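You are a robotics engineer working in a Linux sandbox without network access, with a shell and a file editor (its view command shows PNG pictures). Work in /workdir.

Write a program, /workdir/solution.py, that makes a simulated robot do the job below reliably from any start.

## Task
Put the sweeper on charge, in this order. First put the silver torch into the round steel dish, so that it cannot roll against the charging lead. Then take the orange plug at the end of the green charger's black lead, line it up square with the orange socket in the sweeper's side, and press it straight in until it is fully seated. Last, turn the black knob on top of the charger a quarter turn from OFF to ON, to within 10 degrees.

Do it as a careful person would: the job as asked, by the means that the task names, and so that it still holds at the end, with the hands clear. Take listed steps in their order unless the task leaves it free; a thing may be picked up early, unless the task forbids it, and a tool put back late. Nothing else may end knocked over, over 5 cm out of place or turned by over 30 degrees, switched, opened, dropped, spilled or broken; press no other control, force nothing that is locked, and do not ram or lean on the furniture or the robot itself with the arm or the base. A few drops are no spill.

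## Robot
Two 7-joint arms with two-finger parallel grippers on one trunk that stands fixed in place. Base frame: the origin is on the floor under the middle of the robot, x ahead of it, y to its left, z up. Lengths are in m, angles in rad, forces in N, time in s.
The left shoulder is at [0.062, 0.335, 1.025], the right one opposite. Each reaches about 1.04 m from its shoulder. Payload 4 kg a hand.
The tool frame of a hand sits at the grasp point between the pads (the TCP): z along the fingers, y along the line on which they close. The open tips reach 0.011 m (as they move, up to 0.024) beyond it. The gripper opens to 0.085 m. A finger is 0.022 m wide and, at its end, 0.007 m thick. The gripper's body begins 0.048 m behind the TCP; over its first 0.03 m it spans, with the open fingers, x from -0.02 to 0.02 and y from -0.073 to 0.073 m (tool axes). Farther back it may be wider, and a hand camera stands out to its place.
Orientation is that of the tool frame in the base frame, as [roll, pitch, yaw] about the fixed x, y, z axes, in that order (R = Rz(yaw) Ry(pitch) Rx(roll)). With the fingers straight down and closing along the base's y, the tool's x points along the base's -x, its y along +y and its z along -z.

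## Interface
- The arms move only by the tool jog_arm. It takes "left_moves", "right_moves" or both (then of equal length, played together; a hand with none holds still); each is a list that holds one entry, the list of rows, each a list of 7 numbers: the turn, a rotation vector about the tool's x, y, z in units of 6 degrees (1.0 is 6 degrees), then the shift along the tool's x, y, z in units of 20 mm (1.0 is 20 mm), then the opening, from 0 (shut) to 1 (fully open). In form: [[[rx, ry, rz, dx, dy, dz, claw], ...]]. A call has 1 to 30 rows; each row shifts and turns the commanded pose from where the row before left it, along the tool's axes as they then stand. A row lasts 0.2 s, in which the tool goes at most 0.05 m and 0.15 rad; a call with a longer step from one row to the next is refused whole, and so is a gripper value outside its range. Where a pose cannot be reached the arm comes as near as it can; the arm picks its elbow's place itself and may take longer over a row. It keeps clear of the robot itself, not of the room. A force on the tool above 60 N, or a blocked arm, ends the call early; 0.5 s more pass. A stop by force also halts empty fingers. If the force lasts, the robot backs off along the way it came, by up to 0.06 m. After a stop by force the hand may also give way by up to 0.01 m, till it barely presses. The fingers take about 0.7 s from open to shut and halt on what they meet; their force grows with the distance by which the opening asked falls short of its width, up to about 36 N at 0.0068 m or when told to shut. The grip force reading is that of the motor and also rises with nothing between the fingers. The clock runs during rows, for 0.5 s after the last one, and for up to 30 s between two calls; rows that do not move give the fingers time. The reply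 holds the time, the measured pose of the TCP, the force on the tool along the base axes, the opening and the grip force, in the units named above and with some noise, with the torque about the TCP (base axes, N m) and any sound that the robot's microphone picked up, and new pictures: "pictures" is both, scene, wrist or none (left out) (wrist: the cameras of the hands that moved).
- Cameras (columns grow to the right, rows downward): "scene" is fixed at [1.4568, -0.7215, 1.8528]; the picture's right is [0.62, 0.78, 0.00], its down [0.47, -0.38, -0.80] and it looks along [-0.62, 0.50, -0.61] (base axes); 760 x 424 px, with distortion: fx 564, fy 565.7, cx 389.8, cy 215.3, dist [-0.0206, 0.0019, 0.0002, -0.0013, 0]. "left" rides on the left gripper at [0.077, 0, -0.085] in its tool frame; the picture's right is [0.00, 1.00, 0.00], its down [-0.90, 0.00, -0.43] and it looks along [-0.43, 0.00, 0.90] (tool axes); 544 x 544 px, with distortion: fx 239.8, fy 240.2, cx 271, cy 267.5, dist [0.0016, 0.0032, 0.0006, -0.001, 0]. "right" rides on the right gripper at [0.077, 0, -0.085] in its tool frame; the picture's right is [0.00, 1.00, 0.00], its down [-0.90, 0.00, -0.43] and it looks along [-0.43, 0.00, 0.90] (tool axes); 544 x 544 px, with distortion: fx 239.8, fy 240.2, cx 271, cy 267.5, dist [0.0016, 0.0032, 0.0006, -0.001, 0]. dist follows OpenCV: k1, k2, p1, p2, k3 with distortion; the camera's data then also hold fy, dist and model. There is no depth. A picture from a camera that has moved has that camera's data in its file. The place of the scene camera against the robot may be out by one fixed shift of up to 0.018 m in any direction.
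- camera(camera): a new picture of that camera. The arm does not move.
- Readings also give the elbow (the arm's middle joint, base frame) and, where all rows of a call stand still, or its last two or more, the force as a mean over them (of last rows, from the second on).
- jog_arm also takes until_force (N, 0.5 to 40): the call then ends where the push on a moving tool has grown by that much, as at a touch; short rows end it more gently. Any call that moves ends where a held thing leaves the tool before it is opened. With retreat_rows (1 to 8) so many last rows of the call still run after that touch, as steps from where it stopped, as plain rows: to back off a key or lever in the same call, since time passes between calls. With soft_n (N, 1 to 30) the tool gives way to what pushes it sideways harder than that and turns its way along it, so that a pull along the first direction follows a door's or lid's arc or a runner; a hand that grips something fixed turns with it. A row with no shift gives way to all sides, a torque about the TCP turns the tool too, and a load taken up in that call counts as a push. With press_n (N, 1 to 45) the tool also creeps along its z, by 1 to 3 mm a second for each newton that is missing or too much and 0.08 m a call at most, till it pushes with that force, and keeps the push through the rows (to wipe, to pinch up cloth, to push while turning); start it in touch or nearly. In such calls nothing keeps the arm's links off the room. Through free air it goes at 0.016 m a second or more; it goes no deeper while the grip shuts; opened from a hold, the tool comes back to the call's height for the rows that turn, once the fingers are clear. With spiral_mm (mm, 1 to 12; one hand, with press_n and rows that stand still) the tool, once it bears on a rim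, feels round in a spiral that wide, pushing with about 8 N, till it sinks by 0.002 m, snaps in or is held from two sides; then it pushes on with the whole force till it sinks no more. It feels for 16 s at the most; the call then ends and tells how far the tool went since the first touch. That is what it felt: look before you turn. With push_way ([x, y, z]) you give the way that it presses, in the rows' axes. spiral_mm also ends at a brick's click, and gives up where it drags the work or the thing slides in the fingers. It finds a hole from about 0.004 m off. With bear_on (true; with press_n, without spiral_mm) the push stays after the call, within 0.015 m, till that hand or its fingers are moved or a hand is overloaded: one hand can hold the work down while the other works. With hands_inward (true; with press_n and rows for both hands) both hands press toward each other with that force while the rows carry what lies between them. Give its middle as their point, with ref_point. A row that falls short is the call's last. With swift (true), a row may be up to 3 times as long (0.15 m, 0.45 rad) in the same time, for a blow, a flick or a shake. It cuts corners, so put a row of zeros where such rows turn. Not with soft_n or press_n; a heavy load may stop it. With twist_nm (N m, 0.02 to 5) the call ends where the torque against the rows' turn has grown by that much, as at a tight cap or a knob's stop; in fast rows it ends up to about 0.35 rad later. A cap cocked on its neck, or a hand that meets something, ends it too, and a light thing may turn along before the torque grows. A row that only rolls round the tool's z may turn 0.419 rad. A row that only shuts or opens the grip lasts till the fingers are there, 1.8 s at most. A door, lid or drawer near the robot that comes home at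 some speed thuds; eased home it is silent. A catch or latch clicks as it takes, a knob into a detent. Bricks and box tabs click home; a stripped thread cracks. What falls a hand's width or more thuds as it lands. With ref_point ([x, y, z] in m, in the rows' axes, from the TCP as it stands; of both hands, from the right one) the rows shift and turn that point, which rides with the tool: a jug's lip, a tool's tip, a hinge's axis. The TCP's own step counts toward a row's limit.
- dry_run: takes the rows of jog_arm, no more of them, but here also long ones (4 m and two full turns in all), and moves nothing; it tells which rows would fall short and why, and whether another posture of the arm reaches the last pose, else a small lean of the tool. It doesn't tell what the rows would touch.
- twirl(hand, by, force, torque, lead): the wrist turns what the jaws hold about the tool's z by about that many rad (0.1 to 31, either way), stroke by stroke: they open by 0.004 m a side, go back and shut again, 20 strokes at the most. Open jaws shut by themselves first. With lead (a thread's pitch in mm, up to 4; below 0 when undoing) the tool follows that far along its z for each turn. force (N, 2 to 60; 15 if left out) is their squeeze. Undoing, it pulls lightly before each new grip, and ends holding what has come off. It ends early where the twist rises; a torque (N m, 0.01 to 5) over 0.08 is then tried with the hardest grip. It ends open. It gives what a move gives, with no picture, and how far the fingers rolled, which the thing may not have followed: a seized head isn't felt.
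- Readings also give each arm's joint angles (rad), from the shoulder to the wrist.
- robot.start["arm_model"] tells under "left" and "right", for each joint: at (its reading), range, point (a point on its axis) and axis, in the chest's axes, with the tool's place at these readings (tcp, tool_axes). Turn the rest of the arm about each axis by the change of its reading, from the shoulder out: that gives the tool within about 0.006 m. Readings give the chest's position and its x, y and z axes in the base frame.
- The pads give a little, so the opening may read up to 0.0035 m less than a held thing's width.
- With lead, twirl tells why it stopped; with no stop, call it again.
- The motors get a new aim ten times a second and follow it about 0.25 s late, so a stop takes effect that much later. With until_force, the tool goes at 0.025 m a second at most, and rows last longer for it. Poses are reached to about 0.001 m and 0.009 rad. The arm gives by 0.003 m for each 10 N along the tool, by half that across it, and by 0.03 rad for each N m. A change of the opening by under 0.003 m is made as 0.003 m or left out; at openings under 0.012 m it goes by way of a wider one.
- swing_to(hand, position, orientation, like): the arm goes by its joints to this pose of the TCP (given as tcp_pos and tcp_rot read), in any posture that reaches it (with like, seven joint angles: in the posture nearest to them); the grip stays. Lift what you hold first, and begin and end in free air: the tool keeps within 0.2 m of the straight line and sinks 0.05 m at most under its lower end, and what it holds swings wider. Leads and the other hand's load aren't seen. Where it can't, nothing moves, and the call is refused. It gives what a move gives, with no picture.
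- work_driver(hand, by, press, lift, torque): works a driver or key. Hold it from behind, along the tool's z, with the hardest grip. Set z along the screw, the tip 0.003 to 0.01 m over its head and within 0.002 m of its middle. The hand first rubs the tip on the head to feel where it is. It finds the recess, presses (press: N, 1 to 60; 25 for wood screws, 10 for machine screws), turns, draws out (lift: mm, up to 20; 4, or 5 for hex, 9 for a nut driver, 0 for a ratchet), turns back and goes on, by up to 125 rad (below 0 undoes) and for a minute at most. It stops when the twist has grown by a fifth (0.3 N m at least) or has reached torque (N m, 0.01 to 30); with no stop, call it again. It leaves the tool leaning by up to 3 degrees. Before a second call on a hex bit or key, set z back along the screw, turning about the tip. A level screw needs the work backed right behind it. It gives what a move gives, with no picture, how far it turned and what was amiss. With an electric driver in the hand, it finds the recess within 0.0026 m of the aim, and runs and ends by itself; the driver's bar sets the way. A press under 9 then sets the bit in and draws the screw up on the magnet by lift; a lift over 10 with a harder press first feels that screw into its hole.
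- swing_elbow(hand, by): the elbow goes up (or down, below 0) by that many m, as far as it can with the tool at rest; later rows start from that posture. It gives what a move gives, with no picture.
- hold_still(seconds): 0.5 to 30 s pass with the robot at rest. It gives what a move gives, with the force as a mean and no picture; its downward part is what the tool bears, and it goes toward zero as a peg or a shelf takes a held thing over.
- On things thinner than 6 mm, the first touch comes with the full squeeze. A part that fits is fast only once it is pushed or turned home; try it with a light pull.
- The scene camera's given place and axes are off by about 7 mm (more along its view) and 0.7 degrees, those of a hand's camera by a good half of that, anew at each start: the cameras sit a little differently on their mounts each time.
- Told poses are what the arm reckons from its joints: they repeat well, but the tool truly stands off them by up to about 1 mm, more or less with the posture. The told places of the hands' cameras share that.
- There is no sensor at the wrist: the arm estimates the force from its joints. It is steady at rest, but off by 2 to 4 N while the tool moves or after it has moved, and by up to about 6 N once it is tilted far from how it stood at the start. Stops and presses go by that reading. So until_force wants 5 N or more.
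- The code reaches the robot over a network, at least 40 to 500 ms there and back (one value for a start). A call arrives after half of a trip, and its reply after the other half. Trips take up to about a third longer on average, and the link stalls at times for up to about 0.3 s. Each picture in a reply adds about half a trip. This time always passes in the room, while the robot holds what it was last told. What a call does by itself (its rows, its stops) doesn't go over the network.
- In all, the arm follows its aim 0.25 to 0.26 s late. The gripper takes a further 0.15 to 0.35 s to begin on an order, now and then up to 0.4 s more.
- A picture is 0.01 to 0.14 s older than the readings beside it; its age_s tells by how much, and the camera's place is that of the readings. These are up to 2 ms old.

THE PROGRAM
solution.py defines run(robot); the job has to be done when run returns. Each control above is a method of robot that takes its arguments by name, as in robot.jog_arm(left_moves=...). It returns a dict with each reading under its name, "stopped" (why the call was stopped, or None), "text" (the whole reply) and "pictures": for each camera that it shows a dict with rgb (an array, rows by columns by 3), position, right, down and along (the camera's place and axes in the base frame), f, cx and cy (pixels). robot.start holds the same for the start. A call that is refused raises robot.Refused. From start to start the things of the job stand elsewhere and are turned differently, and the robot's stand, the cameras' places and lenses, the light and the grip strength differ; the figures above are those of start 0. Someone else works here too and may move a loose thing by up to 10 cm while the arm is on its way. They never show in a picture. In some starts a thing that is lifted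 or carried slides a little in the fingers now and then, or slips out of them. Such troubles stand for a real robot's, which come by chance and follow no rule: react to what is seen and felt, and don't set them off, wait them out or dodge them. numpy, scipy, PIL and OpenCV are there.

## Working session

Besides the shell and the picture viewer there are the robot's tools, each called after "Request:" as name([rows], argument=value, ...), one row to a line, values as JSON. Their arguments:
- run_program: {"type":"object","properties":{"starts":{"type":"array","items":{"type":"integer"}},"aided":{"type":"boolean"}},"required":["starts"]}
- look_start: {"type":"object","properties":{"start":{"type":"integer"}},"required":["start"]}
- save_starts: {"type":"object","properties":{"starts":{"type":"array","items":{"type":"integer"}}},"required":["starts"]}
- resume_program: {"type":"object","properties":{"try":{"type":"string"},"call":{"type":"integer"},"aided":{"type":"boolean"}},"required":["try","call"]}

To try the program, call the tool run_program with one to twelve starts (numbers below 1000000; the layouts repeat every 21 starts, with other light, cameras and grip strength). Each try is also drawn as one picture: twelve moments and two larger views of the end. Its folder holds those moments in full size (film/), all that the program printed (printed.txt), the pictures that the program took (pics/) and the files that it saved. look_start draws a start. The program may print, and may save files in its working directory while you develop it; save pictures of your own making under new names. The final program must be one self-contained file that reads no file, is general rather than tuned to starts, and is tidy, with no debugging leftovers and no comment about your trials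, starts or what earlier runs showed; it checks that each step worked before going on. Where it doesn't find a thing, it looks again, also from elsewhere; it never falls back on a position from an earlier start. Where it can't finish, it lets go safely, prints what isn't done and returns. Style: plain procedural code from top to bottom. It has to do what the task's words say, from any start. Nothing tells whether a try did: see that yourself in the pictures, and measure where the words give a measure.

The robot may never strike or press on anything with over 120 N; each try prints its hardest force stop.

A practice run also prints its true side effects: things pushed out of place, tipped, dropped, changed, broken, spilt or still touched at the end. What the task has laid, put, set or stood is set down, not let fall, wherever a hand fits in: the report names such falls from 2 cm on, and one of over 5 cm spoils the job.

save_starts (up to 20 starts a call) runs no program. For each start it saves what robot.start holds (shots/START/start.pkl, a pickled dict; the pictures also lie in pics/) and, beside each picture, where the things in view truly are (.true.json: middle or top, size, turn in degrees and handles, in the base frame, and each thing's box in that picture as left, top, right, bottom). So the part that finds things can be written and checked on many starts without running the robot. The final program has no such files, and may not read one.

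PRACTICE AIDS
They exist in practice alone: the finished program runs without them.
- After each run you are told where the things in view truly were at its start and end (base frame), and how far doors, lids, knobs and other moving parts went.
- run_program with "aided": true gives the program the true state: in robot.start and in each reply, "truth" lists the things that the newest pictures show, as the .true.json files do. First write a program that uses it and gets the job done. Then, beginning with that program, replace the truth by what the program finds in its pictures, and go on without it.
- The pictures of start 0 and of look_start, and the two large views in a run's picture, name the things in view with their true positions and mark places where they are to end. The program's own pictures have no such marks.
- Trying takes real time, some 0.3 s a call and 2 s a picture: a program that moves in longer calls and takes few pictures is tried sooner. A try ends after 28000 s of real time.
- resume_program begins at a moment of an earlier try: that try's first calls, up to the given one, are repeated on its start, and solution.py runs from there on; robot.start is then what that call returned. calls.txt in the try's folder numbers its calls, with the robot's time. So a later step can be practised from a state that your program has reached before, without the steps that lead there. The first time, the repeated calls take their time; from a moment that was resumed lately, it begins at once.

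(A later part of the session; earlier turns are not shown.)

Request:
run_program(starts=[2,3,4,5,6,7], aided=true)

```text
start 2: the program ran to its end; ended at 165 s after 74 calls; force stops 0; side effects: none; picture: runs/013_start2/film.png
truly, at the start (base frame, m): torch middle [0.675, 0.497, 0.922], turned 26.0 degrees; steel parts dish middle [0.662, 0.655, 0.921], turned -102.0 degrees; orange charge plug middle [0.36, 0.565, 0.918], turned 0.0 degrees; orange charge socket middle [0.065, 0.688, 0.859], turned 0.0 degrees; charger switch middle [0.404, 0.155, 1.01], turned to 0.0 degrees (shut 0.0, open 90.0); charger cord middle [0.398, 0.39, 0.905]
truly, at the end (base frame, m): torch middle [0.64, 0.64, 0.952], turned 29.0 degrees; steel parts dish middle [0.662, 0.655, 0.921], turned -101.0 degrees; orange charge plug middle [0.065, 0.675, 0.891], turned -130.0 degrees; orange charge socket middle [0.065, 0.688, 0.859], turned 0.0 degrees; charger switch middle [0.405, 0.156, 1.01], turned to 89.9 degrees (shut 0.0, open 90.0); charger cord middle [0.284, 0.531, 0.941]
truly, parts that move: charger switch turns from 0 (shut) to 90 (open) degrees: 0 at the start, 0 to 89.9 on the way, 89.9 at the end; blue horn button slides from 0 (shut) to 4 (open) mm: -0 at the start, -0 to -0 on the way, -0 at the end; left drive lever turns from 0 (shut) to 12 (open) degrees: 0.1 at the start, 0.1 to 0.1 on the way, 0.1 at the end
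0 snap 9 left plug_in
       held [0.0022 0.0007 0.0177] lean 39.0 y -0.008 tilt 93.2 ('true tilt', 91, 'err', array([-0.1, -1.2, -0.8]))
  83.3 snap 10 left plug_in
       held [ 0.0037 -0.0005  0.0168] lean 38.9 y -0.000 tilt 76.2 ('true tilt', 76, 'err', array([ 0.1, -1.9, -0.5]))
  89.6 snap 11 left plug_in
       held [0.0047 0.0005 0.0176] lean 45.5 y -0.003 tilt 3.7 ('true tilt', 4, 'err', array([ 0.4, -1.5, -0.9]))
  94.5 snap 12 left line_up
       held [0.0047 0.0003 0.0178] lean 49.5 y -0.000 tilt 3.9 ('true tilt', 4, 'err', array([ 0.4, -1.4, -0.6]))
       socket [0.0654 0.6734 0.8712] 0.97 err [ 0.4 -1.6  0.2]
  96.0 snap 13 left line_up
       held [0.0047 0.0006 0.018 ] lean 49.5 y 0.000 tilt 0.2 ('true tilt', 0, 'err', array([ 0.1, -1.4, -1.6]))
       socket [0.0653 0.6735 0.8711] 0.95 err [ 0.3 -1.5  0.1]
  97.5 snap 14 left line_up
       held [0.0045 0.0008 0.0179] lean 48.8 y -0.001 tilt 0.5 ('true tilt', 0, 'err', array([-0.3, -1.8, -0.9]))
       socket [0.0653 0.6734 0.8712] 0.94 err [ 0.3 -1.6  0.2]
 102.5   jog left 14 {'until_force': 5} [0.0726 0.6694 0.9227] F [-0.7  0.7 -0.9] w 0.0368 None []
 102.5 enter_socket True nose [  0.5   0.  -10. ] [-0.7  0.7 -0.9]
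 106.5   jog left 21 {'until_force': 20} [0.0723 0.6692 0.9071] F [-1.2  0.  -0.3] w 0.0368 stopped in row 16 (left hand): the force on the tool changed by as much as was asked; the commanded pose now l ['heard: snap']
 106.5 press_home None nose [ -0.1  -0.3 -25.6] [-1.2  0.  -0.3]
 110.5 snap 15 left seat_plug
       seated 0.0257 {'centre': [0.065, 0.675, 0.891], 'yaw': -130.0, 'tilt': 0, 'foot_top_z': [0.846, 0.937], '_n': 15}
 110.5 DONE plug_in 
 110.5 plan {'hand': 'right', 'q': [0.96, 0.74, 0.01, 0.64, -0.01, 1.76, 2.19], 'ease': 0.77, 'score': 0.68, 'flip': 0.0}
 135.3 snap 16 right switch_on
       see charger right 0.83 [0.4041 0.1566 1.    ] 0 err [  0.1   1.6 -10. ]
       pointer -0.6 [0.4042 0.1559 1.    ] 0.24931405138996227 {'centre': [0.404, 0.155, 1.01], 'now': 0.0, '_n': 16}
 142.1   jog right 13 {'until_force': 9} [0.4044 0.1558 1.033 ] F [-0.2  1.4  2.1] w 0.03 None []
 150.8   jog right 24 {'twist_nm': 1.0} [0.4043 0.1555 1.0333] F [ 0.1 -0.1  2.4] w 0.01 None ['heard: click']
 156.2 snap 17 right switch_on
       see charger right 0.88 [0.4052 0.1556 1.    ] 0 err [  0.2  -0.4 -10. ]
       pointer 89.6 [0.4057 0.1559 1.    ] 0.25108863428599054 {'centre': [0.405, 0.156, 1.01], 'now': 89.9, '_n': 17}
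 156.2 DONE switch_on 
The sweeper is on charge.

start 3: the program ran to its end; ended at 270 s after 119 calls; force stops 0; side effects: none; picture: runs/013_start3/film.png
truly, at the start (base frame, m): torch middle [0.886, -0.173, 0.922], turned -5.0 degrees; steel parts dish middle [0.926, 0.007, 0.921], turned -45.0 degrees; orange charge plug middle [0.689, 0.109, 0.918], turned -45.0 degrees; orange charge socket middle [0.568, 0.405, 0.859], turned -45.0 degrees; charger switch middle [0.431, -0.212, 1.01], turned to 0.0 degrees (shut 0.0, open 90.0); measuring jug middle [0.594, -0.339, 0.972], turned 55.0 degrees; charger cord middle [0.593, -0.041, 0.905]; sweeper key middle [0.594, 0.509, 1.165], turned -45.0 degrees; blue horn button middle [0.63, 0.48, 1.155], slid to -0.0 (shut 0.0, open 0.004)
truly, at the end (base frame, m): torch middle [0.893, 0.0, 0.951], turned 2.0 degrees; steel parts dish middle [0.926, 0.007, 0.921], turned -45.0 degrees; orange charge plug middle [0.558, 0.396, 0.891], turned 130.0 degrees; orange charge socket middle [0.568, 0.405, 0.859], turned -45.0 degrees; charger switch middle [0.432, -0.212, 1.01], turned to 89.9 degrees (shut 0.0, open 90.0); charger cord middle [0.603, 0.126, 0.931]; measuring jug middle [0.594, -0.339, 0.972], turned 55.0 degrees; sweeper key middle [0.594, 0.509, 1.165], turned -45.0 degrees; blue horn button middle [0.63, 0.48, 1.155], slid to -0.0 (shut 0.0, open 0.004)
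truly, parts that move: charger switch turns from 0 (shut) to 90 (open) degrees: 0 at the start, 0 to 89.9 on the way, 89.9 at the end; blue horn button slides from 0 (shut) to 4 (open) mm: -0 at the start, -0 to -0 on the way, -0 at the end; left cab door turns from 0 (shut) to 100 (open) degrees: 0 at the start, 0 to 0 on the way, 0 at the end; red parking brake lever turns from 0 (shut) to 100 (open) degrees: -0 at the start, -0 to -0 on the way, -0 at the end; left drive lever turns from 0 (shut) to 12 (open) degrees: 0.1 at the start, 0.1 to 0.1 on the way, 0.1 at the end; outlet flap turns from 0 (shut) to 85 (open) degrees: -0 at the start, -0 to -0 on the way, -0 at the end
    held [0.0035 0.     0.0173] lean 32.5 y 0.010 tilt 93.7 ('true tilt', 91, 'err', array([ 0.2,  0. , -0.3]))
 195.9 snap 16 left plug_in
       held [ 0.004  -0.0003  0.0178] lean 33.5 y 0.014 tilt 62.1 ('true tilt', 61, 'err', array([ 0.3, -0.3, -0.3]))
 200.8 snap 17 left plug_in
       held [ 0.0045 -0.      0.0169] lean 32.2 y 0.017 tilt 3.8 ('true tilt', 1, 'err', array([-0.2, -0.9,  0.3]))
 205.4 snap 18 left line_up
       held [ 0.0049 -0.0004  0.0182] lean 34.6 y 0.011 tilt 2.1 ('true tilt', 3, 'err', array([ 0.7, -1. ,  0.1]))
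       socket [0.5589 0.3952 0.872 ] 0.95 err [ 0.1 -0.6  1. ]
 206.6 snap 19 left line_up
       held [ 0.0046 -0.0009  0.0185] lean 34.1 y 0.010 tilt 0.4 ('true tilt', 2, 'err', array([ 0.3, -0.8, -0.2]))
       socket [0.5593 0.3955 0.8717] 0.95 err [ 0.5 -0.3  0.7]
 207.8 snap 20 left line_up
       held [ 0.0047 -0.0002  0.0184] lean 33.8 y 0.011 tilt 0.3 ('true tilt', 2, 'err', array([ 0.3, -0. ,  0.4]))
       socket [0.5591 0.3954 0.8718] 0.92 err [ 0.3 -0.4  0.8]
 212.3   jog left 14 {'until_force': 5} [0.5494 0.3865 0.9209] F [ 0.6 -0.4  1.1] w 0.0369 None []
 212.3 enter_socket True nose [ -0.9   0.  -10. ] [ 0.6 -0.4  1.1]
 216.5   jog left 21 {'until_force': 20} [0.5497 0.387  0.9054] F [1.3 0.9 2.6] w 0.0365 stopped in row 18 (left hand): the force on the tool changed by as much as was asked; the commanded pose now l ['heard: snap']
 216.5 press_home None nose [ -0.6   0.1 -25.6] [1.3 0.9 2.6]
 220.0 snap 21 left seat_plug
       seated 0.0248 {'centre': [0.558, 0.396, 0.891], 'yaw': 130.0, 'tilt': 0, 'foot_top_z': [0.846, 0.937], '_n': 21}
 220.0 DONE plug_in 
 220.0 plan {'hand': 'right', 'q': [0.38, 0.18, 0.08, 1.53, -0.02, 1.43, 2.07], 'ease': 0.64, 'score': 0.62, 'flip': 0.0}
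 243.3 snap 22 right switch_on
       see charger right 0.91 [ 0.4313 -0.2094  1.    ] -45 err [  0.3   2.6 -10. ]
       pointer -1.9 [ 0.4308 -0.2096  1.    ] -44.886454010231986 {'centre': [0.431, -0.212, 1.01], 'now': 0.0, '_n': 22}
 249.7   jog right 13 {'until_force': 9} [ 0.4308 -0.21    1.0328] F [1.8 1.1 0.2] w 0.0304 None []
 258.0   jog right 24 {'twist_nm': 1.0} [ 0.4318 -0.2108  1.0335] F [ 2.1 -3.1 -1.7] w 0.0099 None ['heard: click']
 263.1 snap 23 right switch_on
       see charger right 0.88 [ 0.4323 -0.2101  1.    ] -45 err [  0.3   1.9 -10. ]
       pointer 90.1 [ 0.433  -0.2099  1.    ] -44.874539041524336 {'centre': [0.432, -0.212, 1.01], 'now': 89.9, '_n': 23}
 263.1 DONE switch_on 
The sweeper is on charge.

start 4: the program ran to its end; ended at 300 s after 146 calls; force stops 0; side effects: none; picture: runs/013_start4/film.png
truly, at the start (base frame, m): torch middle [0.832, -0.13, 0.922], turned 122.0 degrees; steel parts dish middle [0.998, -0.058, 0.921], turned -72.0 degrees; orange charge plug middle [0.689, 0.109, 0.918], turned -45.0 degrees; orange charge socket middle [0.568, 0.405, 0.859], turned -45.0 degrees; charger switch middle [0.431, -0.212, 1.01], turned to 0.0 degrees (shut 0.0, open 90.0); measuring jug middle [0.594, -0.339, 0.972], turned 55.0 degrees; sweeper key middle [0.594, 0.509, 1.165], turned -45.0 degrees; blue horn button middle [0.631, 0.48, 1.155], slid to -0.0 (shut 0.0, open 0.004); charger cord middle [0.593, -0.041, 0.905]; key switch middle [0.594, 0.509, 1.145], turned to 0.0 degrees (shut 0.0, open 60.0)
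truly, at the end (base frame, m): torch middle [0.976, -0.064, 0.951], turned 12.0 degrees; steel parts dish middle [0.998, -0.058, 0.921], turned -72.0 degrees; orange charge plug middle [0.559, 0.396, 0.891], turned 132.0 degrees; orange charge socket middle [0.568, 0.405, 0.859], turned -45.0 degrees; charger switch middle [0.432, -0.212, 1.01], turned to 89.6 degrees (shut 0.0, open 90.0); charger cord middle [0.604, 0.126, 0.931]; measuring jug middle [0.594, -0.339, 0.972], turned 55.0 degrees; sweeper key middle [0.594, 0.509, 1.165], turned -45.0 degrees; blue horn button middle [0.631, 0.48, 1.155], slid to -0.0 (shut 0.0, open 0.004); key switch middle [0.594, 0.509, 1.145], turned to 0.0 degrees (shut 0.0, open 60.0)
truly, parts that move: charger switch turns from 0 (shut) to 90 (open) degrees: 0 at the start, 0 to 89.6 on the way, 89.6 at the end; blue horn button slides from 0 (shut) to 4 (open) mm: -0 at the start, -0 to -0 on the way, -0 at the end; key switch turns from 0 (shut) to 60 (open) degrees: 0 at the start, 0 to 0 on the way, 0 at the end; left cab door turns from 0 (shut) to 100 (open) degrees: 0 at the start, 0 to 0 on the way, 0 at the end; red parking brake lever turns from 0 (shut) to 100 (open) degrees: -0 at the start, -0 to -0 on the way, -0 at the end; left drive lever turns from 0 (shut) to 12 (open) degrees: 0.1 at the start, 0.1 to 0.1 on the way, 0.1 at the end; outlet flap turns from 0 (shut) to 85 (open) degrees: -0 at the start, -0 to -0 on the way, -0 at the end

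       socket [0.5583 0.3958 0.8719] 0.94 err [-0.5  0.   0.9]
 228.0   jog left 14 {'until_force': 5} [0.5485 0.387  0.9309] F [-2.  -1.5 -1.4] w 0.0367 stopped in row 9 (left hand): the force on the tool changed by as much as was asked; the commanded pose now li []
 228.0 enter_socket False nose [-0.   0.4 -2. ] [-2.  -1.5 -1.4]
 229.9 snap 25 left line_up
       held [ 0.0073 -0.0005  0.0199] lean 30.0 y 0.014 tilt 0.6 ('true tilt', 2, 'err', array([-0. , -1.1,  0.6]))
       socket [0.5583 0.3959 0.8716] 0.94 err [-0.5  0.1  0.6]
 234.4   jog left 14 {'until_force': 5} [0.5497 0.3878 0.931 ] F [-2.5 -2.6  1.5] w 0.0367 stopped in row 9 (left hand): the force on the tool changed by as much as was asked; the commanded pose now li []
 234.4 enter_socket False nose [ 1.4  1.3 -1.9] [-2.5 -2.6  1.5]
 236.3 snap 26 left line_up
       held [ 0.0073 -0.0006  0.0197] lean 30.6 y 0.014 tilt 0.6 ('true tilt', 3, 'err', array([ 0.2, -0.8,  0.1]))
       socket [0.5584 0.396  0.8718] 0.94 err [-0.4  0.1  0.8]
 243.3   jog left 14 {'until_force': 5} [0.5472 0.3854 0.9224] F [-2.5 -0.1 -0.9] w 0.0367 None []
 243.3 enter_socket True nose [ -1.4  -1.7 -10.6] [-2.5 -0.1 -0.9]
 247.5   jog left 21 {'until_force': 20} [0.5487 0.3862 0.9074] F [ 1.5 -0.1  1.2] w 0.0367 stopped in row 18 (left hand): the force on the tool changed by as much as was asked; the commanded pose now l ['heard: snap']
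 247.5 press_home None nose [  0.5  -0.5 -25.5] [ 1.5 -0.1  1.2]
 251.2 snap 27 left seat_plug
       seated 0.0247 {'centre': [0.559, 0.396, 0.891], 'yaw': 132.0, 'tilt': 0, 'foot_top_z': [0.846, 0.937], '_n': 27}
 251.2 DONE plug_in 
 251.2 plan {'hand': 'right', 'q': [0.3, 0.19, -0.01, 1.53, 0.0, 1.43, 2.05], 'ease': 0.64, 'score': 0.62, 'flip': 0.0}
 273.3 snap 28 right switch_on
       see charger right 0.91 [ 0.4307 -0.2125  1.    ] -45 err [ -0.3  -0.5 -10. ]
       pointer -0.3 [ 0.4307 -0.2122  1.    ] -44.87311172935477 {'centre': [0.431, -0.212, 1.01], 'now': 0.0, '_n': 28}
 279.5   jog right 13 {'until_force': 9} [ 0.4311 -0.2126  1.0322] F [ 1.1 -1.   1.5] w 0.0305 None []
 287.8   jog right 24 {'twist_nm': 1.0} [ 0.4307 -0.212   1.0325] F [ 1.4  2.6 -1. ] w 0.0101 None ['heard: click']
 292.9 snap 29 right switch_on
       see charger right 0.89 [ 0.4283 -0.2115  1.    ] -45 err [ -3.7   0.5 -10. ]
       pointer 91.0 [ 0.4294 -0.2119  1.    ] -44.76742984040921 {'centre': [0.432, -0.212, 1.01], 'now': 89.6, '_n': 29}
 292.9 DONE switch_on 
The sweeper is on charge.

start 5: the program ran to its end; ended at 259 s after 125 calls; force stops 0; side effects: none; picture: runs/013_start5/film.png
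truly, at the start (base frame, m): torch middle [0.806, -0.141, 0.922], turned 45.0 degrees; steel parts dish middle [0.95, -0.019, 0.921], turned 31.0 degrees; orange charge plug middle [0.689, 0.109, 0.918], turned -45.0 degrees; orange charge socket middle [0.568, 0.405, 0.859], turned -45.0 degrees; charger switch middle [0.431, -0.212, 1.01], turned to 0.0 degrees (shut 0.0, open 90.0); measuring jug middle [0.594, -0.339, 0.972], turned 55.0 degrees; charger cord middle [0.593, -0.041, 0.905]
truly, at the end (base frame, m): torch middle [0.926, -0.027, 0.952], turned 19.0 degrees; steel parts dish middle [0.95, -0.019, 0.921], turned 31.0 degrees; orange charge plug middle [0.558, 0.396, 0.891], turned 132.0 degrees; orange charge socket middle [0.568, 0.405, 0.859], turned -45.0 degrees; charger switch middle [0.432, -0.212, 1.01], turned to 90.0 degrees (shut 0.0, open 90.0); charger cord middle [0.604, 0.126, 0.931]; measuring jug middle [0.594, -0.339, 0.972], turned 55.0 degrees
truly, parts that move: charger switch turns from 0 (shut) to 90 (open) degrees: 0 at the start, 0 to 90 on the way, 90 at the end; blue horn button slides from 0 (shut) to 4 (open) mm: -0 at the start, -0 to -0 on the way, -0 at the end; key switch turns from 0 (shut) to 60 (open) degrees: 0 at the start, 0 to 0 on the way, 0 at the end; red parking brake lever turns from 0 (shut) to 100 (open) degrees: -0 at the start, -0 to -0 on the way, -0 at the end; left cab door turns from 0 (shut) to 100 (open) degrees: 0 at the start, 0 to 0 on the way, 0 at the end; left drive lever turns from 0 (shut) to 12 (open) degrees: 0.1 at the start, 0.1 to 0.1 on the way, 0.1 at the end; outlet flap turns from 0 (shut) to 85 (open) degrees: -0 at the start, -0 to -0 on the way, -0 at the end
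', array([-0.4,  1.3,  0.4]))
       socket [0.5584 0.3973 0.8719] 0.92 err [-0.4  1.5  0.9]
 185.0   jog left 14 {'until_force': 5} [0.5502 0.3881 0.9293] F [0.9 2.8 2.5] w 0.0369 stopped in row 10 (left hand): the force on the tool changed by as much as was asked; the commanded pose now l []
 185.0 enter_socket False nose [-0.4 -0.6 -2.1] [0.9 2.8 2.5]
 187.0 snap 21 left line_up
       held [0.0063 0.0008 0.018 ] lean 32.8 y 0.004 tilt 0.6 ('true tilt', 4, 'err', array([-1. ,  1.4,  0.3]))
       socket [0.5581 0.3974 0.8719] 0.93 err [-0.7  1.6  0.9]
 191.1   jog left 14 {'until_force': 5} [0.5517 0.3895 0.9297] F [0.8 0.7 2.9] w 0.0369 stopped in row 9 (left hand): the force on the tool changed by as much as was asked; the commanded pose now li []
 191.1 enter_socket False nose [ 1.3  0.8 -2.2] [0.8 0.7 2.9]
 193.3 snap 22 left line_up
       held [0.0066 0.001  0.0181] lean 35.4 y 0.006 tilt 2.6 ('true tilt', 5, 'err', array([-0.3,  1.1,  0.1]))
       socket [0.5583 0.3973 0.872 ] 0.91 err [-0.5  1.5  1. ]
 200.8   jog left 14 {'until_force': 5} [0.5491 0.3862 0.9229] F [-0.2  1.7 -0.3] w 0.0369 None []
 200.8 enter_socket True nose [ -2.2  -2.8 -10. ] [-0.2  1.7 -0.3]
 204.7   jog left 21 {'until_force': 20} [0.5509 0.3889 0.9069] F [5.  4.3 1.1] w 0.0369 stopped in row 17 (left hand): the force on the tool changed by as much as was asked; the commanded pose now l ['heard: snap']
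 204.7 press_home None nose [ -0.   -0.1 -26. ] [5.  4.3 1.1]
 208.8 snap 23 left seat_plug
       seated 0.0250 {'centre': [0.558, 0.396, 0.891], 'yaw': 132.0, 'tilt': 0, 'foot_top_z': [0.846, 0.937], '_n': 23}
 208.8 DONE plug_in 
 208.8 plan {'hand': 'right', 'q': [0.3, 0.18, -0.0, 1.53, 0.0, 1.43, 2.05], 'ease': 0.64, 'score': 0.62, 'flip': 0.0}
 231.7 snap 24 right switch_on
       see charger right 0.90 [ 0.4307 -0.2125  1.    ] -45 err [ -0.3  -0.5 -10. ]
       pointer -0.2 [ 0.4305 -0.2121  1.    ] -45.199249055261106 {'centre': [0.431, -0.212, 1.01], 'now': 0.0, '_n': 24}
 238.4   jog right 13 {'until_force': 9} [ 0.4311 -0.2123  1.0333] F [ 0.7 -0.1  1.2] w 0.03 None []
 246.7   jog right 24 {'twist_nm': 1.0} [ 0.4314 -0.2119  1.0332] F [2.6 2.1 1.2] w 0.0099 None ['heard: click']
 252.0 snap 25 right switch_on
       see charger right 0.91 [ 0.4295 -0.2118  1.    ] -45 err [ -2.5   0.2 -10. ]
       pointer 90.4 [ 0.4305 -0.2115  1.    ] -45.28449858719871 {'centre': [0.432, -0.212, 1.01], 'now': 90.0, '_n': 25}
 252.0 DONE switch_on 
The sweeper is on charge.

start 6: the program ran to its end; ended at 207 s after 91 calls; force stops 0; side effects: none; picture: runs/013_start6/film.png
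truly, at the start (base frame, m): torch middle [0.763, 0.566, 0.922], turned 172.0 degrees; steel parts dish middle [0.631, 0.727, 0.921], turned -166.0 degrees; orange charge plug middle [0.41, 0.615, 0.918], turned 0.0 degrees; orange charge socket middle [0.115, 0.738, 0.859], turned 0.0 degrees; charger switch middle [0.454, 0.205, 1.01], turned to 0.0 degrees (shut 0.0, open 90.0); charger cord middle [0.448, 0.44, 0.905]
truly, at the end (base frame, m): torch middle [0.646, 0.749, 0.952], turned -130.0 degrees; steel parts dish middle [0.631, 0.727, 0.921], turned -166.0 degrees; orange charge plug middle [0.115, 0.725, 0.891], turned -137.0 degrees; orange charge socket middle [0.115, 0.738, 0.859], turned 0.0 degrees; charger switch middle [0.455, 0.206, 1.01], turned to 89.7 degrees (shut 0.0, open 90.0); charger cord middle [0.334, 0.579, 0.938]
truly, parts that move: charger switch turns from 0 (shut) to 90 (open) degrees: 0 at the start, 0 to 89.9 on the way, 89.7 at the end; blue horn button slides from 0 (shut) to 4 (open) mm: -0 at the start, -0 to -0 on the way, -0 at the end; red parking brake lever turns from 0 (shut) to 100 (open) degrees: -0 at the start, -0 to -0 on the way, -0 at the end; left drive lever turns from 0 (shut) to 12 (open) degrees: 0.1 at the start, 0.1 to 0.1 on the way, 0.1 at the end; outlet flap turns from 0 (shut) to 85 (open) degrees: -0 at the start, -0 to -0 on the way, -0 at the end
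2 -1. ]
 108.7 snap 15 left line_up
       held [0.0041 0.0002 0.0167] lean 40.4 y 0.014 tilt 0.5 ('true tilt', 2, 'err', array([1.2, 0.3, 0.7]))
       socket [0.1156 0.7255 0.8718] 0.93 err [0.6 0.5 0.8]
 114.9   jog left 14 {'until_force': 5} [0.1226 0.7189 0.9216] F [-0.3  0.7  0.5] w 0.037 None []
 114.9 enter_socket True nose [-0.2  0.4 -9.2] [-0.3  0.7  0.5]
 119.1   jog left 22 {'until_force': 20} [0.1225 0.7184 0.9059] F [1.8 0.8 0.6] w 0.037 stopped in row 18 (left hand): the force on the tool changed by as much as was asked; the commanded pose now l ['heard: snap']
 119.1 press_home None nose [ -0.5  -0.2 -24.9] [1.8 0.8 0.6]
 122.9 snap 16 left seat_plug
       seated 0.0253 {'centre': [0.115, 0.725, 0.891], 'yaw': -137.0, 'tilt': 0, 'foot_top_z': [0.846, 0.937], '_n': 16}
 122.9 DONE plug_in 
 122.9 plan {'hand': 'left', 'q': [0.28, 0.3, -0.02, 1.37, 0.01, 1.47, -0.31], 'ease': 0.72, 'score': 0.62, 'flip': 3.14}
 137.0 snap 17 left switch_on
       see charger left 0.78 [0.4558 0.206  1.    ] 0 err [  1.8   1.  -10. ]
       pointer -0.2 [0.4566 0.2061 1.    ] 0.17155965915612598 {'centre': [0.454, 0.205, 1.01], 'now': 0.0, '_n': 17}
 143.7   jog left 13 {'until_force': 9} [0.4568 0.2062 1.033 ] F [0.8 0.4 0.8] w 0.03 None []
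 152.4   jog left 24 {'twist_nm': 1.0} [0.4556 0.2045 1.033 ] F [-1.9 -3.9  1.1] w 0.0099 None ['heard: click']
 158.4 snap 18 left switch_on
       see charger left 0.85 [0.4552 0.2056 1.    ] 0 err [  0.2  -0.4 -10. ]
 158.4 see_pointer TROUBLE the knob was not seen well
Trying again, since the knob was not seen well.
 164.2   jog left 6 {'until_force': 15} [0.4562 0.2058 1.1628] F [ 0.2  2.1 -1.3] w 0.0851 None []
 164.2 plan {'hand': 'left', 'q': [0.33, 0.25, 0.05, 1.45, -0.01, 1.45, -0.3], 'ease': 0.71, 'score': 0.65, 'flip': 3.14}
 169.5 snap 19 left switch_on
       see charger left 0.85 [0.4557 0.206  1.    ] 0 err [  0.7   0.  -10. ]
       pointer 81.6 [0.4567 0.2057 1.    ] 0.1954910277602634 {'centre': [0.455, 0.206, 1.01], 'now': 89.9, '_n': 19}
 179.4   jog left 13 {'until_force': 9} [0.4569 0.2055 1.0332] F [ 1.5 -0.4  0. ] w 0.03 None []
 188.2   jog left 24 {'twist_nm': 1.0} [0.4557 0.2054 1.0332] F [-0.8 -1.5  1.6] w 0.0099 None []
 193.7 snap 20 left switch_on
       see charger left 0.84 [0.4551 0.2055 1.    ] 0 err [  0.1  -0.5 -10. ]
       pointer 89.3 [0.4557 0.205  1.    ] 0.029676142680642576 {'centre': [0.455, 0.206, 1.01], 'now': 89.7, '_n': 20}
 193.7 DONE switch_on 
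The sweeper is on charge.

start 7: the program ran to its end; ended at 261 s after 116 calls; force stops 0; side effects: none; picture: runs/013_start7/film.png
truly, at the start (base frame, m): torch middle [0.829, -0.132, 0.922], turned 73.0 degrees; steel parts dish middle [1.007, -0.035, 0.921], turned 142.0 degrees; orange charge plug middle [0.689, 0.109, 0.918], turned -45.0 degrees; orange charge socket middle [0.568, 0.405, 0.859], turned -45.0 degrees; charger switch middle [0.431, -0.212, 1.01], turned to 0.0 degrees (shut 0.0, open 90.0); measuring jug middle [0.594, -0.339, 0.972], turned 55.0 degrees; charger cord middle [0.593, -0.041, 0.905]; sweeper key middle [0.594, 0.509, 1.165], turned -45.0 degrees; blue horn button middle [0.631, 0.48, 1.155], slid to -0.0 (shut 0.0, open 0.004); key switch middle [0.594, 0.509, 1.145], turned to 0.0 degrees (shut 0.0, open 60.0)
truly, at the end (base frame, m): torch middle [0.985, -0.044, 0.952], turned 20.0 degrees; steel parts dish middle [1.007, -0.035, 0.921], turned 142.0 degrees; orange charge plug middle [0.559, 0.396, 0.891], turned 134.0 degrees; orange charge socket middle [0.568, 0.405, 0.859], turned -45.0 degrees; charger switch middle [0.432, -0.212, 1.01], turned to 90.0 degrees (shut 0.0, open 90.0); charger cord middle [0.604, 0.126, 0.931]; measuring jug middle [0.594, -0.339, 0.972], turned 55.0 degrees; sweeper key middle [0.594, 0.509, 1.165], turned -45.0 degrees; blue horn button middle [0.631, 0.48, 1.155], slid to -0.0 (shut 0.0, open 0.004); key switch middle [0.594, 0.509, 1.145], turned to 0.0 degrees (shut 0.0, open 60.0)
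truly, parts that move: charger switch turns from 0 (shut) to 90 (open) degrees: 0 at the start, 0 to 90 on the way, 90 at the end; blue horn button slides from 0 (shut) to 4 (open) mm: -0 at the start, -0 to -0 on the way, -0 at the end; key switch turns from 0 (shut) to 60 (open) degrees: 0 at the start, 0 to 0 on the way, 0 at the end; red parking brake lever turns from 0 (shut) to 100 (open) degrees: -0 at the start, -0 to -0 on the way, -0 at the end; left drive lever turns from 0 (shut) to 12 (open) degrees: 0.1 at the start, 0.1 to 0.1 on the way, 0.1 at the end; outlet flap turns from 0 (shut) to 85 (open) degrees: -0 at the start, -0 to -0 on the way, -0 at the end
0.1]))
       socket [0.5584 0.3962 0.8717] 0.96 err [-0.4  0.4  0.7]
 186.0   jog left 14 {'until_force': 5} [0.5493 0.3884 0.9308] F [ 2.2 -1.4  5. ] w 0.0368 stopped in row 9 (left hand): the force on the tool changed by as much as was asked; the commanded pose now li []
 186.0 enter_socket False nose [-0.3 -0.1 -2. ] [ 2.2 -1.4  5. ]
 188.2 snap 22 left line_up
       held [0.0073 0.0001 0.0186] lean 32.5 y 0.016 tilt 0.1 ('true tilt', 3, 'err', array([-0.4, -0.5, -0.2]))
       socket [0.5583 0.3961 0.8717] 0.97 err [-0.5  0.3  0.7]
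 193.6   jog left 14 {'until_force': 5} [0.5516 0.388  0.9311] F [ 0.8 -2.1  5.7] w 0.0368 stopped in row 9 (left hand): the force on the tool changed by as much as was asked; the commanded pose now li []
 193.6 enter_socket False nose [ 1.4  0.5 -1.7] [ 0.8 -2.1  5.7]
 195.8 snap 23 left line_up
       held [ 0.0077 -0.0002  0.0185] lean 32.5 y 0.015 tilt 0.1 ('true tilt', 3, 'err', array([-0.5,  0.1,  0.1]))
       socket [0.5585 0.3961 0.8715] 0.95 err [-0.3  0.3  0.5]
 202.1   jog left 14 {'until_force': 5} [0.5487 0.387  0.9225] F [ 1.3 -0.7  4.6] w 0.0368 None []
 202.1 enter_socket True nose [ -1.6  -1.1 -10.4] [ 1.3 -0.7  4.6]
 206.4   jog left 21 {'until_force': 20} [0.5501 0.3874 0.9077] F [ 1.5 -2.1  5.3] w 0.0368 stopped in row 18 (left hand): the force on the tool changed by as much as was asked; the commanded pose now l ['heard: snap']
 206.4 press_home None nose [  0.4  -0.4 -25.1] [ 1.5 -2.1  5.3]
 210.0 snap 24 left seat_plug
       seated 0.0247 {'centre': [0.559, 0.396, 0.891], 'yaw': 134.0, 'tilt': 0, 'foot_top_z': [0.846, 0.937], '_n': 24}
 210.0 DONE plug_in 
 210.0 plan {'hand': 'right', 'q': [0.3, 0.18, 0.0, 1.54, -0.0, 1.43, 2.06], 'ease': 0.64, 'score': 0.62, 'flip': 0.0}
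 231.7 snap 25 right switch_on
       see charger right 0.76 [ 0.4315 -0.2117  1.    ] -45 err [  0.5   0.3 -10. ]
       pointer -0.8 [ 0.4314 -0.2119  1.    ] -45.17959826468783 {'centre': [0.431, -0.212, 1.01], 'now': 0.0, '_n': 25}
 239.4   jog right 13 {'until_force': 9} [ 0.4322 -0.2123  1.0328] F [-0.4 -0.6 -0.4] w 0.0304 None []
 248.2   jog right 24 {'twist_nm': 1.0} [ 0.4309 -0.2126  1.0326] F [-2.2 -2.9  0. ] w 0.01 None ['heard: click']
 253.7 snap 26 right switch_on
       see charger right 0.85 [ 0.4315 -0.2124  1.    ] -45 err [ -0.5  -0.4 -10. ]
       pointer 91.3 [ 0.4325 -0.2126  1.    ] -45.19273413037964 {'centre': [0.432, -0.212, 1.01], 'now': 90.0, '_n': 26}
 253.7 DONE switch_on 
The sweeper is on charge.
```

```bash
cd /workdir; cut -c1-230 runs/013_start4/printed.txt | head -150
```

```text
       see charger scene 0.89 [ 0.4139 -0.2178  1.    ] -45 err [-17.1  -5.8 -10. ]
       see charger right 0.91 [ 0.4312 -0.2119  1.    ] -45 err [  0.2   0.1 -10. ]
       see charger left 0.88 [ 0.4237 -0.2063  1.    ] -45 err [ -7.3   5.7 -10. ]
       see socket scene 0.87 [0.5402 0.3822 0.8711] 0 err [-18.6 -13.7   0.1]
       see socket right 0.87 [0.5628 0.3973 0.8712] 0 err [3.9 1.5 0.2]
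       see socket left 0.91 [0.5487 0.3926 0.8711] 0 err [-10.1  -3.2   0.1]
       see dish scene 1.02 [ 0.9811 -0.0674  0.942 ] 0 err [-16.9  -9.4  21. ]
       see dish right 0.08 [ 0.8167 -0.1275  0.942 ] 0 err [-181.3  -69.5   21. ]
       see dish left -0.03 [ 0.5298 -0.2733  0.942 ] 0 err [-468.2 -215.3   21. ]
       see torch scene 0.79 [ 0.8171 -0.1378  0.919 ] 123 err [-14.9  -7.8  -3. ] yaw 0.9 tilt 0
       see torch right 0.84 [ 0.8311 -0.1279  0.919 ] 122 err [-0.9  2.1 -3. ] yaw 0.3 tilt 0
       see torch left 0.58 [0.8397 0.3285 0.919 ] -144 err [  7.7 458.5  -3. ] yaw 93.8 tilt 0
       see plug scene 0.96 [0.6718 0.1017 0.918 ] 45 err [-17.2  -7.3   0. ] yaw 0.4 tilt 90
       see plug right -0.10 [0.5245 0.0795 0.918 ] 0 err [-164.5  -29.5    0. ] yaw -45.0 tilt 90
       see plug left 0.83 [0.6799 0.1073 0.918 ] 44 err [-9.1 -1.7  0. ] yaw -0.8 tilt 90
   8.5 snap 1 right look_at ('mount', array([ 0.0021,  0.0053, -0.0019]), 1.0)
       see dish right 1.11 [ 0.9972 -0.0581  0.942 ] 0 err [-0.8 -0.1 21. ]
       see torch right 0.87 [ 0.8356 -0.1293  0.919 ] 122 err [ 3.6  0.7 -3. ] yaw 0.1 tilt 0
   8.5 plan None
   8.5 snap 2 scene stow_torch
   8.5 plan {'hand': 'right', 'q': [0.33, 0.93, 0.07, 0.43, 0.07, 1.45, -1.36], 'ease': 0.15, 'score': -0.73, 'grip': [0.01, -0.26, 0.01, -1.0], 'skew': 0.0, 'roll': 0.3, 'lay_roll': -0.15, 'into_dish': False}
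  24.4 snap 3 right take
       see torch right 0.85 [ 0.8335 -0.1299  0.919 ] 124 err [ 1.5  0.1 -3. ] yaw 1.7 tilt 0
  28.2 snap 4 right take
       see torch right 0.81 [ 0.8329 -0.1311  0.919 ] 123 err [ 0.9 -1.1 -3. ] yaw 1.3 tilt 0
  32.5   jog right 12 {'until_force': 9} [ 0.8263 -0.1294  0.9329] F [ 0.  -1.2 -0.5] w 0.0461 None []
  35.4 took torch 0.0283 [ 0.8266 -0.1296  0.933 ]
  43.4   jog right 42 {} [ 0.7645 -0.1338  0.9602] F [1.9 0.4 0. ] w 0.0 stopped in row 30 (right hand): the held thing left the tool; the commanded pose is now the measured one []
Trying again, since the torch slipped out of the fingers.
  49.1   jog right 6 {'until_force': 15} [ 0.7526 -0.154   1.037 ] F [ 0.9 -0.1 -1.2] w 0.0499 None []
  52.7 snap 5 right look_at ('mount', array([ 0.0021,  0.0053, -0.0019]), 1.0)
       see dish right 1.12 [ 0.9942 -0.0581  0.942 ] 0 err [-3.8 -0.1 21. ]
       see torch right 0.84 [ 0.7781 -0.1222  0.919 ] -121 err [ 2.1  0.8 -3. ] yaw -2.4 tilt 36
  52.7 plan None
  52.7 snap 6 scene stow_torch
  52.7 plan {'hand': 'right', 'q': [0.29, 0.91, 0.14, 0.43, -0.15, 1.56, 0.81], 'ease': 0.58, 'score': 0.4, 'grip': [0.01, -0.26, 0.01, -1.0], 'skew': 0.0, 'roll': -0.15, 'lay_roll': -0.15, 'into_dish': False}
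  57.8 snap 7 right take
       see torch right 0.93 [ 0.7782 -0.122   0.919 ] -121 err [ 2.2  1.  -3. ] yaw -1.7 tilt 36
  61.7 snap 8 right take
       see torch right 0.89 [ 0.7792 -0.1213  0.919 ] -121 err [ 3.2  1.7 -3. ] yaw -1.8 tilt 36
  65.9   jog right 12 {'until_force': 9} [ 0.7748 -0.1248  0.9337] F [-0.8  0.  -1.8] w 0.0461 None []
  68.7 took torch 0.0293 [ 0.7747 -0.1247  0.9344]
  75.0   jog right 5 {'until_force': 7} [ 0.7493 -0.1575  0.9394] F [ 0.5  1.  -1.8] w 0.0293 None []
  76.9   jog right 8 {'until_force': 5} [ 0.7492 -0.1575  0.9348] F [ 1.4  0.4 -0.7] w 0.0293 stopped in row 7 (right hand): the force on the tool changed by as much as was asked; the commanded pose now l []
  86.5 snap 9 left look_at ('mount', array([ 0.0013,  0.0043, -0.0016]), 0.9)
       see dish left 1.10 [ 0.9972 -0.0573  0.942 ] 0 err [-0.8  0.7 21. ]
       see torch left 0.84 [ 0.7527 -0.1541  0.919 ] -60 err [ 4.7  0.9 -3. ] yaw -2.3 tilt 36
  86.5 plan {'hand': 'right', 'q': [0.83, 1.15, 0.2, 0.46, -2.36, -1.74, 1.42], 'ease': 0.6, 'score': -0.26, 'grip': [-0.05, 0.93, 0.01, 1.0], 'skew': 0.0, 'roll': 0.0, 'lay_roll': 0.0, 'into_dish': True}
Trying again, since a swing was refused: it found no way there; nothing moved.
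 101.9   jog right 6 {'until_force': 15} [0.5467 0.0274 1.3727] F [ 4.3 -0.7 -0.6] w 0.0847 None []
 107.4 snap 10 left look_at ('mount', array([-0.0003,  0.0048, -0.0022]), 0.91)
       see dish left 1.10 [ 0.9961 -0.0583  0.942 ] 0 err [-1.9 -0.3 21. ]
       see torch left 0.88 [ 0.749  -0.1484  0.919 ] -59 err [ 1.   6.6 -3. ] yaw -1.2 tilt 36
 107.4 plan {'hand': 'right', 'q': [0.87, 1.15, 0.32, 0.47, -2.46, -1.71, 1.44], 'ease': 0.62, 'score': -0.25, 'grip': [-0.05, 0.93, 0.01, 1.0], 'skew': 0.0, 'roll': 0.0, 'lay_roll': 0.0, 'into_dish': True}
 126.6 snap 11 right take
       see torch right 0.90 [ 0.7504 -0.1537  0.919 ] -60 err [ 2.4  1.3 -3. ] yaw -1.7 tilt 36
 130.2 snap 12 right take
       see torch right 0.88 [ 0.7471 -0.1489  0.919 ] -60 err [-0.9  6.1 -3. ] yaw -1.7 tilt 36
 134.1   jog right 11 {'until_force': 9} [ 0.7217 -0.1046  0.9275] F [-0.4 -0.8 -3.1] w 0.0569 None []
 137.2 took torch 0.0305 [ 0.722  -0.1043  0.9289]
 139.1 snap 13 right lay_torch
      TRUE torch {'centre': [0.749, -0.157, 0.971], 'yaw': -59.0, 'tilt': 35, 'foot_top_z': [0.934, 1.009], '_n': 13} tcp [ 0.7218 -0.1059  0.9828]
       see dish right -0.05 [ 0.9561 -0.1223  0.942 ] 0 err [-41.9 -64.3  21. ]
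 143.6 snap 14 right lay_torch
      TRUE torch {'centre': [0.975, -0.065, 0.972], 'yaw': 11.0, 'tilt': 35, 'foot_top_z': [0.927, 1.017], '_n': 14} tcp [ 0.9189 -0.0724  0.9875]
       see dish right 0.67 [ 0.9945 -0.0569  0.942 ] 0 err [-3.5  1.1 21. ]
 146.3   jog right 10 {'until_force': 7} [ 0.9225 -0.0703  0.9767] F [ 1.1 -1.7 -2.4] w 0.03 None []
 148.4   jog right 10 {'until_force': 5} [ 0.9222 -0.0712  0.9718] F [ 3.3 -0.9 -0.5] w 0.03 stopped in row 8 (right hand): the force on the tool changed by as much as was asked; the commanded pose now l []
 156.1 snap 15 right look_at ('mount', array([ 0.0021,  0.0053, -0.0019]), 1.0)
       see dish right 0.87 [ 0.9968 -0.0583  0.942 ] 0 err [-1.2 -0.3 21. ]
       see torch right 0.97 [ 0.9738 -0.0602  0.9467] 11 err [-2.2  3.8 -4.3] yaw -0.8 tilt 38
 156.1 DONE stow_torch {'centre': [0.976, -0.064, 0.951], 'yaw': 12.0, 'tilt': 38, 'foot_top_z': [0.903, 1.0], '_n': 15}
 156.1 plan {'hand': 'left', 'q': [0.63, 0.75, -0.23, 0.99, -2.35, -1.46, 1.46], 'ease': 0.66, 'score': 0.45, 'lean': 0.63, 'heading': 0.79}
 187.2 snap 16 left take
       see plug left 1.01 [0.6869 0.1089 0.918 ] 45 err [-2.1 -0.1  0. ] yaw 0.2 tilt 90
 190.7 snap 17 left take
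       see plug left 1.02 [0.6873 0.1086 0.9181] 45 err [-1.7 -0.4  0.1] yaw -0.2 tilt 90
 194.6   jog left 11 {'until_force': 9} [0.6759 0.0969 0.9299] F [-1.8 -1.   0.4] w 0.0605 None []
 198.0 took plug 0.0367 [0.6759 0.0969 0.9301]
 199.3 snap 18 left plug_in
       held [ 0.0052 -0.001   0.0199] lean 28.7 y 0.001 tilt 97.0 ('true tilt', 94, 'err', array([-2.8, -0.4, -1.1]))
 204.3 snap 19 left plug_in
       held [ 0.0064 -0.0017  0.0199] lean 29.3 y 0.009 tilt 64.6 ('true tilt', 63, 'err', array([-1.1, -1.2, -1.6]))
 209.2 snap 20 left plug_in
       held [ 0.007  -0.0001  0.0185] lean 29.0 y 0.018 tilt 7.3 ('true tilt', 5, 'err', array([-1.1, -1.5,  0.9]))
 213.7 snap 21 left line_up
       held [ 0.0076 -0.      0.0197] lean 30.9 y 0.012 tilt 2.0 ('true tilt', 3, 'err', array([-0.9, -0.3, -0.3]))
       socket [0.5578 0.3962 0.872 ] 0.93 err [-1.   0.4  1. ]
 214.9 snap 22 left line_up
       held [ 0.0074 -0.0002  0.0197] lean 30.6 y 0.014 tilt 0.3 ('true tilt', 1, 'err', array([ 0.1, -0.6, -0.1]))
       socket [0.558  0.3961 0.8721] 0.93 err [-0.8  0.3  1.1]
 216.1 snap 23 left line_up
       held [ 0.0072 -0.0002  0.0197] lean 29.5 y 0.017 tilt 1.5 ('true tilt', 1, 'err', array([-0.1, -0.3,  0.7]))
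       socket [0.5581 0.3961 0.872 ] 0.91 err [-0.7  0.3  1. ]
 220.1   jog left 14 {'until_force': 5} [0.548  0.3862 0.9305] F [-0.9 -2.4 -0.9] w 0.0367 stopped in row 10 (left hand): the force on the tool changed by as much as was asked; the commanded pose now l []
 220.1 enter_socket False nose [-0.3 -0.5 -2.5] [-0.9 -2.4 -0.9]
 222.0 snap 24 left line_up
       held [ 0.007  -0.0005  0.0196] lean 30.6 y 0.013 tilt 1.0 ('true tilt', 3, 'err', array([ 0.1, -0.4, -0.2]))
       socket [0.5583 0.3958 0.8719] 0.94 err [-0.5  0.   0.9]
 228.0   jog left 14 {'until_force': 5} [0.5485 0.387  0.9309] F [-2.  -1.5 -1.4] w 0.0367 stopped in row 9 (left hand): the force on the tool changed by as much as was asked; the commanded pose now li []
 228.0 enter_socket False nose [-0.   0.4 -2. ] [-2.  -1.5 -1.4]
 229.9 snap 25 left line_up
       held [ 0.0073 -0.0005  0.0199] lean 30.0 y 0.014 tilt 0.6 ('true tilt', 2, 'err', array([-0. , -1.1,  0.6]))
       socket [0.5583 0.3959 0.8716] 0.94 err [-0.5  0.1  0.6]
 234.4   jog left 14 {'until_force': 5} [0.5497 0.3878 0.931 ] F [-2.5 -2.6  1.5] w 0.0367 stopped in row 9 (left hand): the force on the tool changed by as much as was asked; the commanded pose now li []
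 234.4 enter_socket False nose [ 1.4  1.3 -1.9] [-2.5 -2.6  1.5]
 236.3 snap 26 left line_up
       held [ 0.0073 -0.0006  0.0197] lean 30.6 y 0.014 tilt 0.6 ('true tilt', 3, 'err', array([ 0.2, -0.8,  0.1]))
       socket [0.5584 0.396  0.8718] 0.94 err [-0.4  0.1  0.8]
 243.3   jog left 14 {'until_force': 5} [0.5472 0.3854 0.9224] F [-2.5 -0.1 -0.9] w 0.0367 None []
 243.3 enter_socket True nose [ -1.4  -1.7 -10.6] [-2.5 -0.1 -0.9]
 247.5   jog left 21 {'until_force': 20} [0.5487 0.3862 0.9074] F [ 1.5 -0.1  1.2] w 0.0367 stopped in row 18 (left hand): the force on the tool changed by as much as was asked; the commanded pose now l ['heard: snap']
 247.5 press_home None nose [  0.5  -0.5 -25.5] [ 1.5 -0.1  1.2]
 251.2 snap 27 left seat_plug
       seated 0.0247 {'centre': [0.559, 0.396, 0.891], 'yaw': 132.0, 'tilt': 0, 'foot_top_z': [0.846, 0.937], '_n': 27}
 251.2 DONE plug_in 
 251.2 plan {'hand': 'right', 'q': [0.3, 0.19, -0.01, 1.53, 0.0, 1.43, 2.05], 'ease': 0.64, 'score': 0.62, 'flip': 0.0}
 273.3 snap 28 right switch_on
       see charger right 0.91 [ 0.4307 -0.2125  1.    ] -45 err [ -0.3  -0.5 -10. ]
       pointer -0.3 [ 0.4307 -0.2122  1.    ] -44.87311172935477 {'centre': [0.431, -0.212, 1.01], 'now': 0.0, '_n': 28}
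 279.5   jog right 13 {'until_force': 9} [ 0.4311 -0.2126  1.0322] F [ 1.1 -1.   1.5] w 0.0305 None []
 287.8   jog right 24 {'twist_nm': 1.0} [ 0.4307 -0.212   1.0325] F [ 1.4  2.6 -1. ] w 0.0101 None ['heard: click']
 292.9 snap 29 right switch_on
       see charger right 0.89 [ 0.4283 -0.2115  1.    ] -45 err [ -3.7   0.5 -10. ]
       pointer 91.0 [ 0.4294 -0.2119  1.    ] -44.76742984040921 {'centre': [0.432, -0.212, 1.01], 'now': 89.6, '_n': 29}
 292.9 DONE switch_on 
The sweeper is on charge.
```

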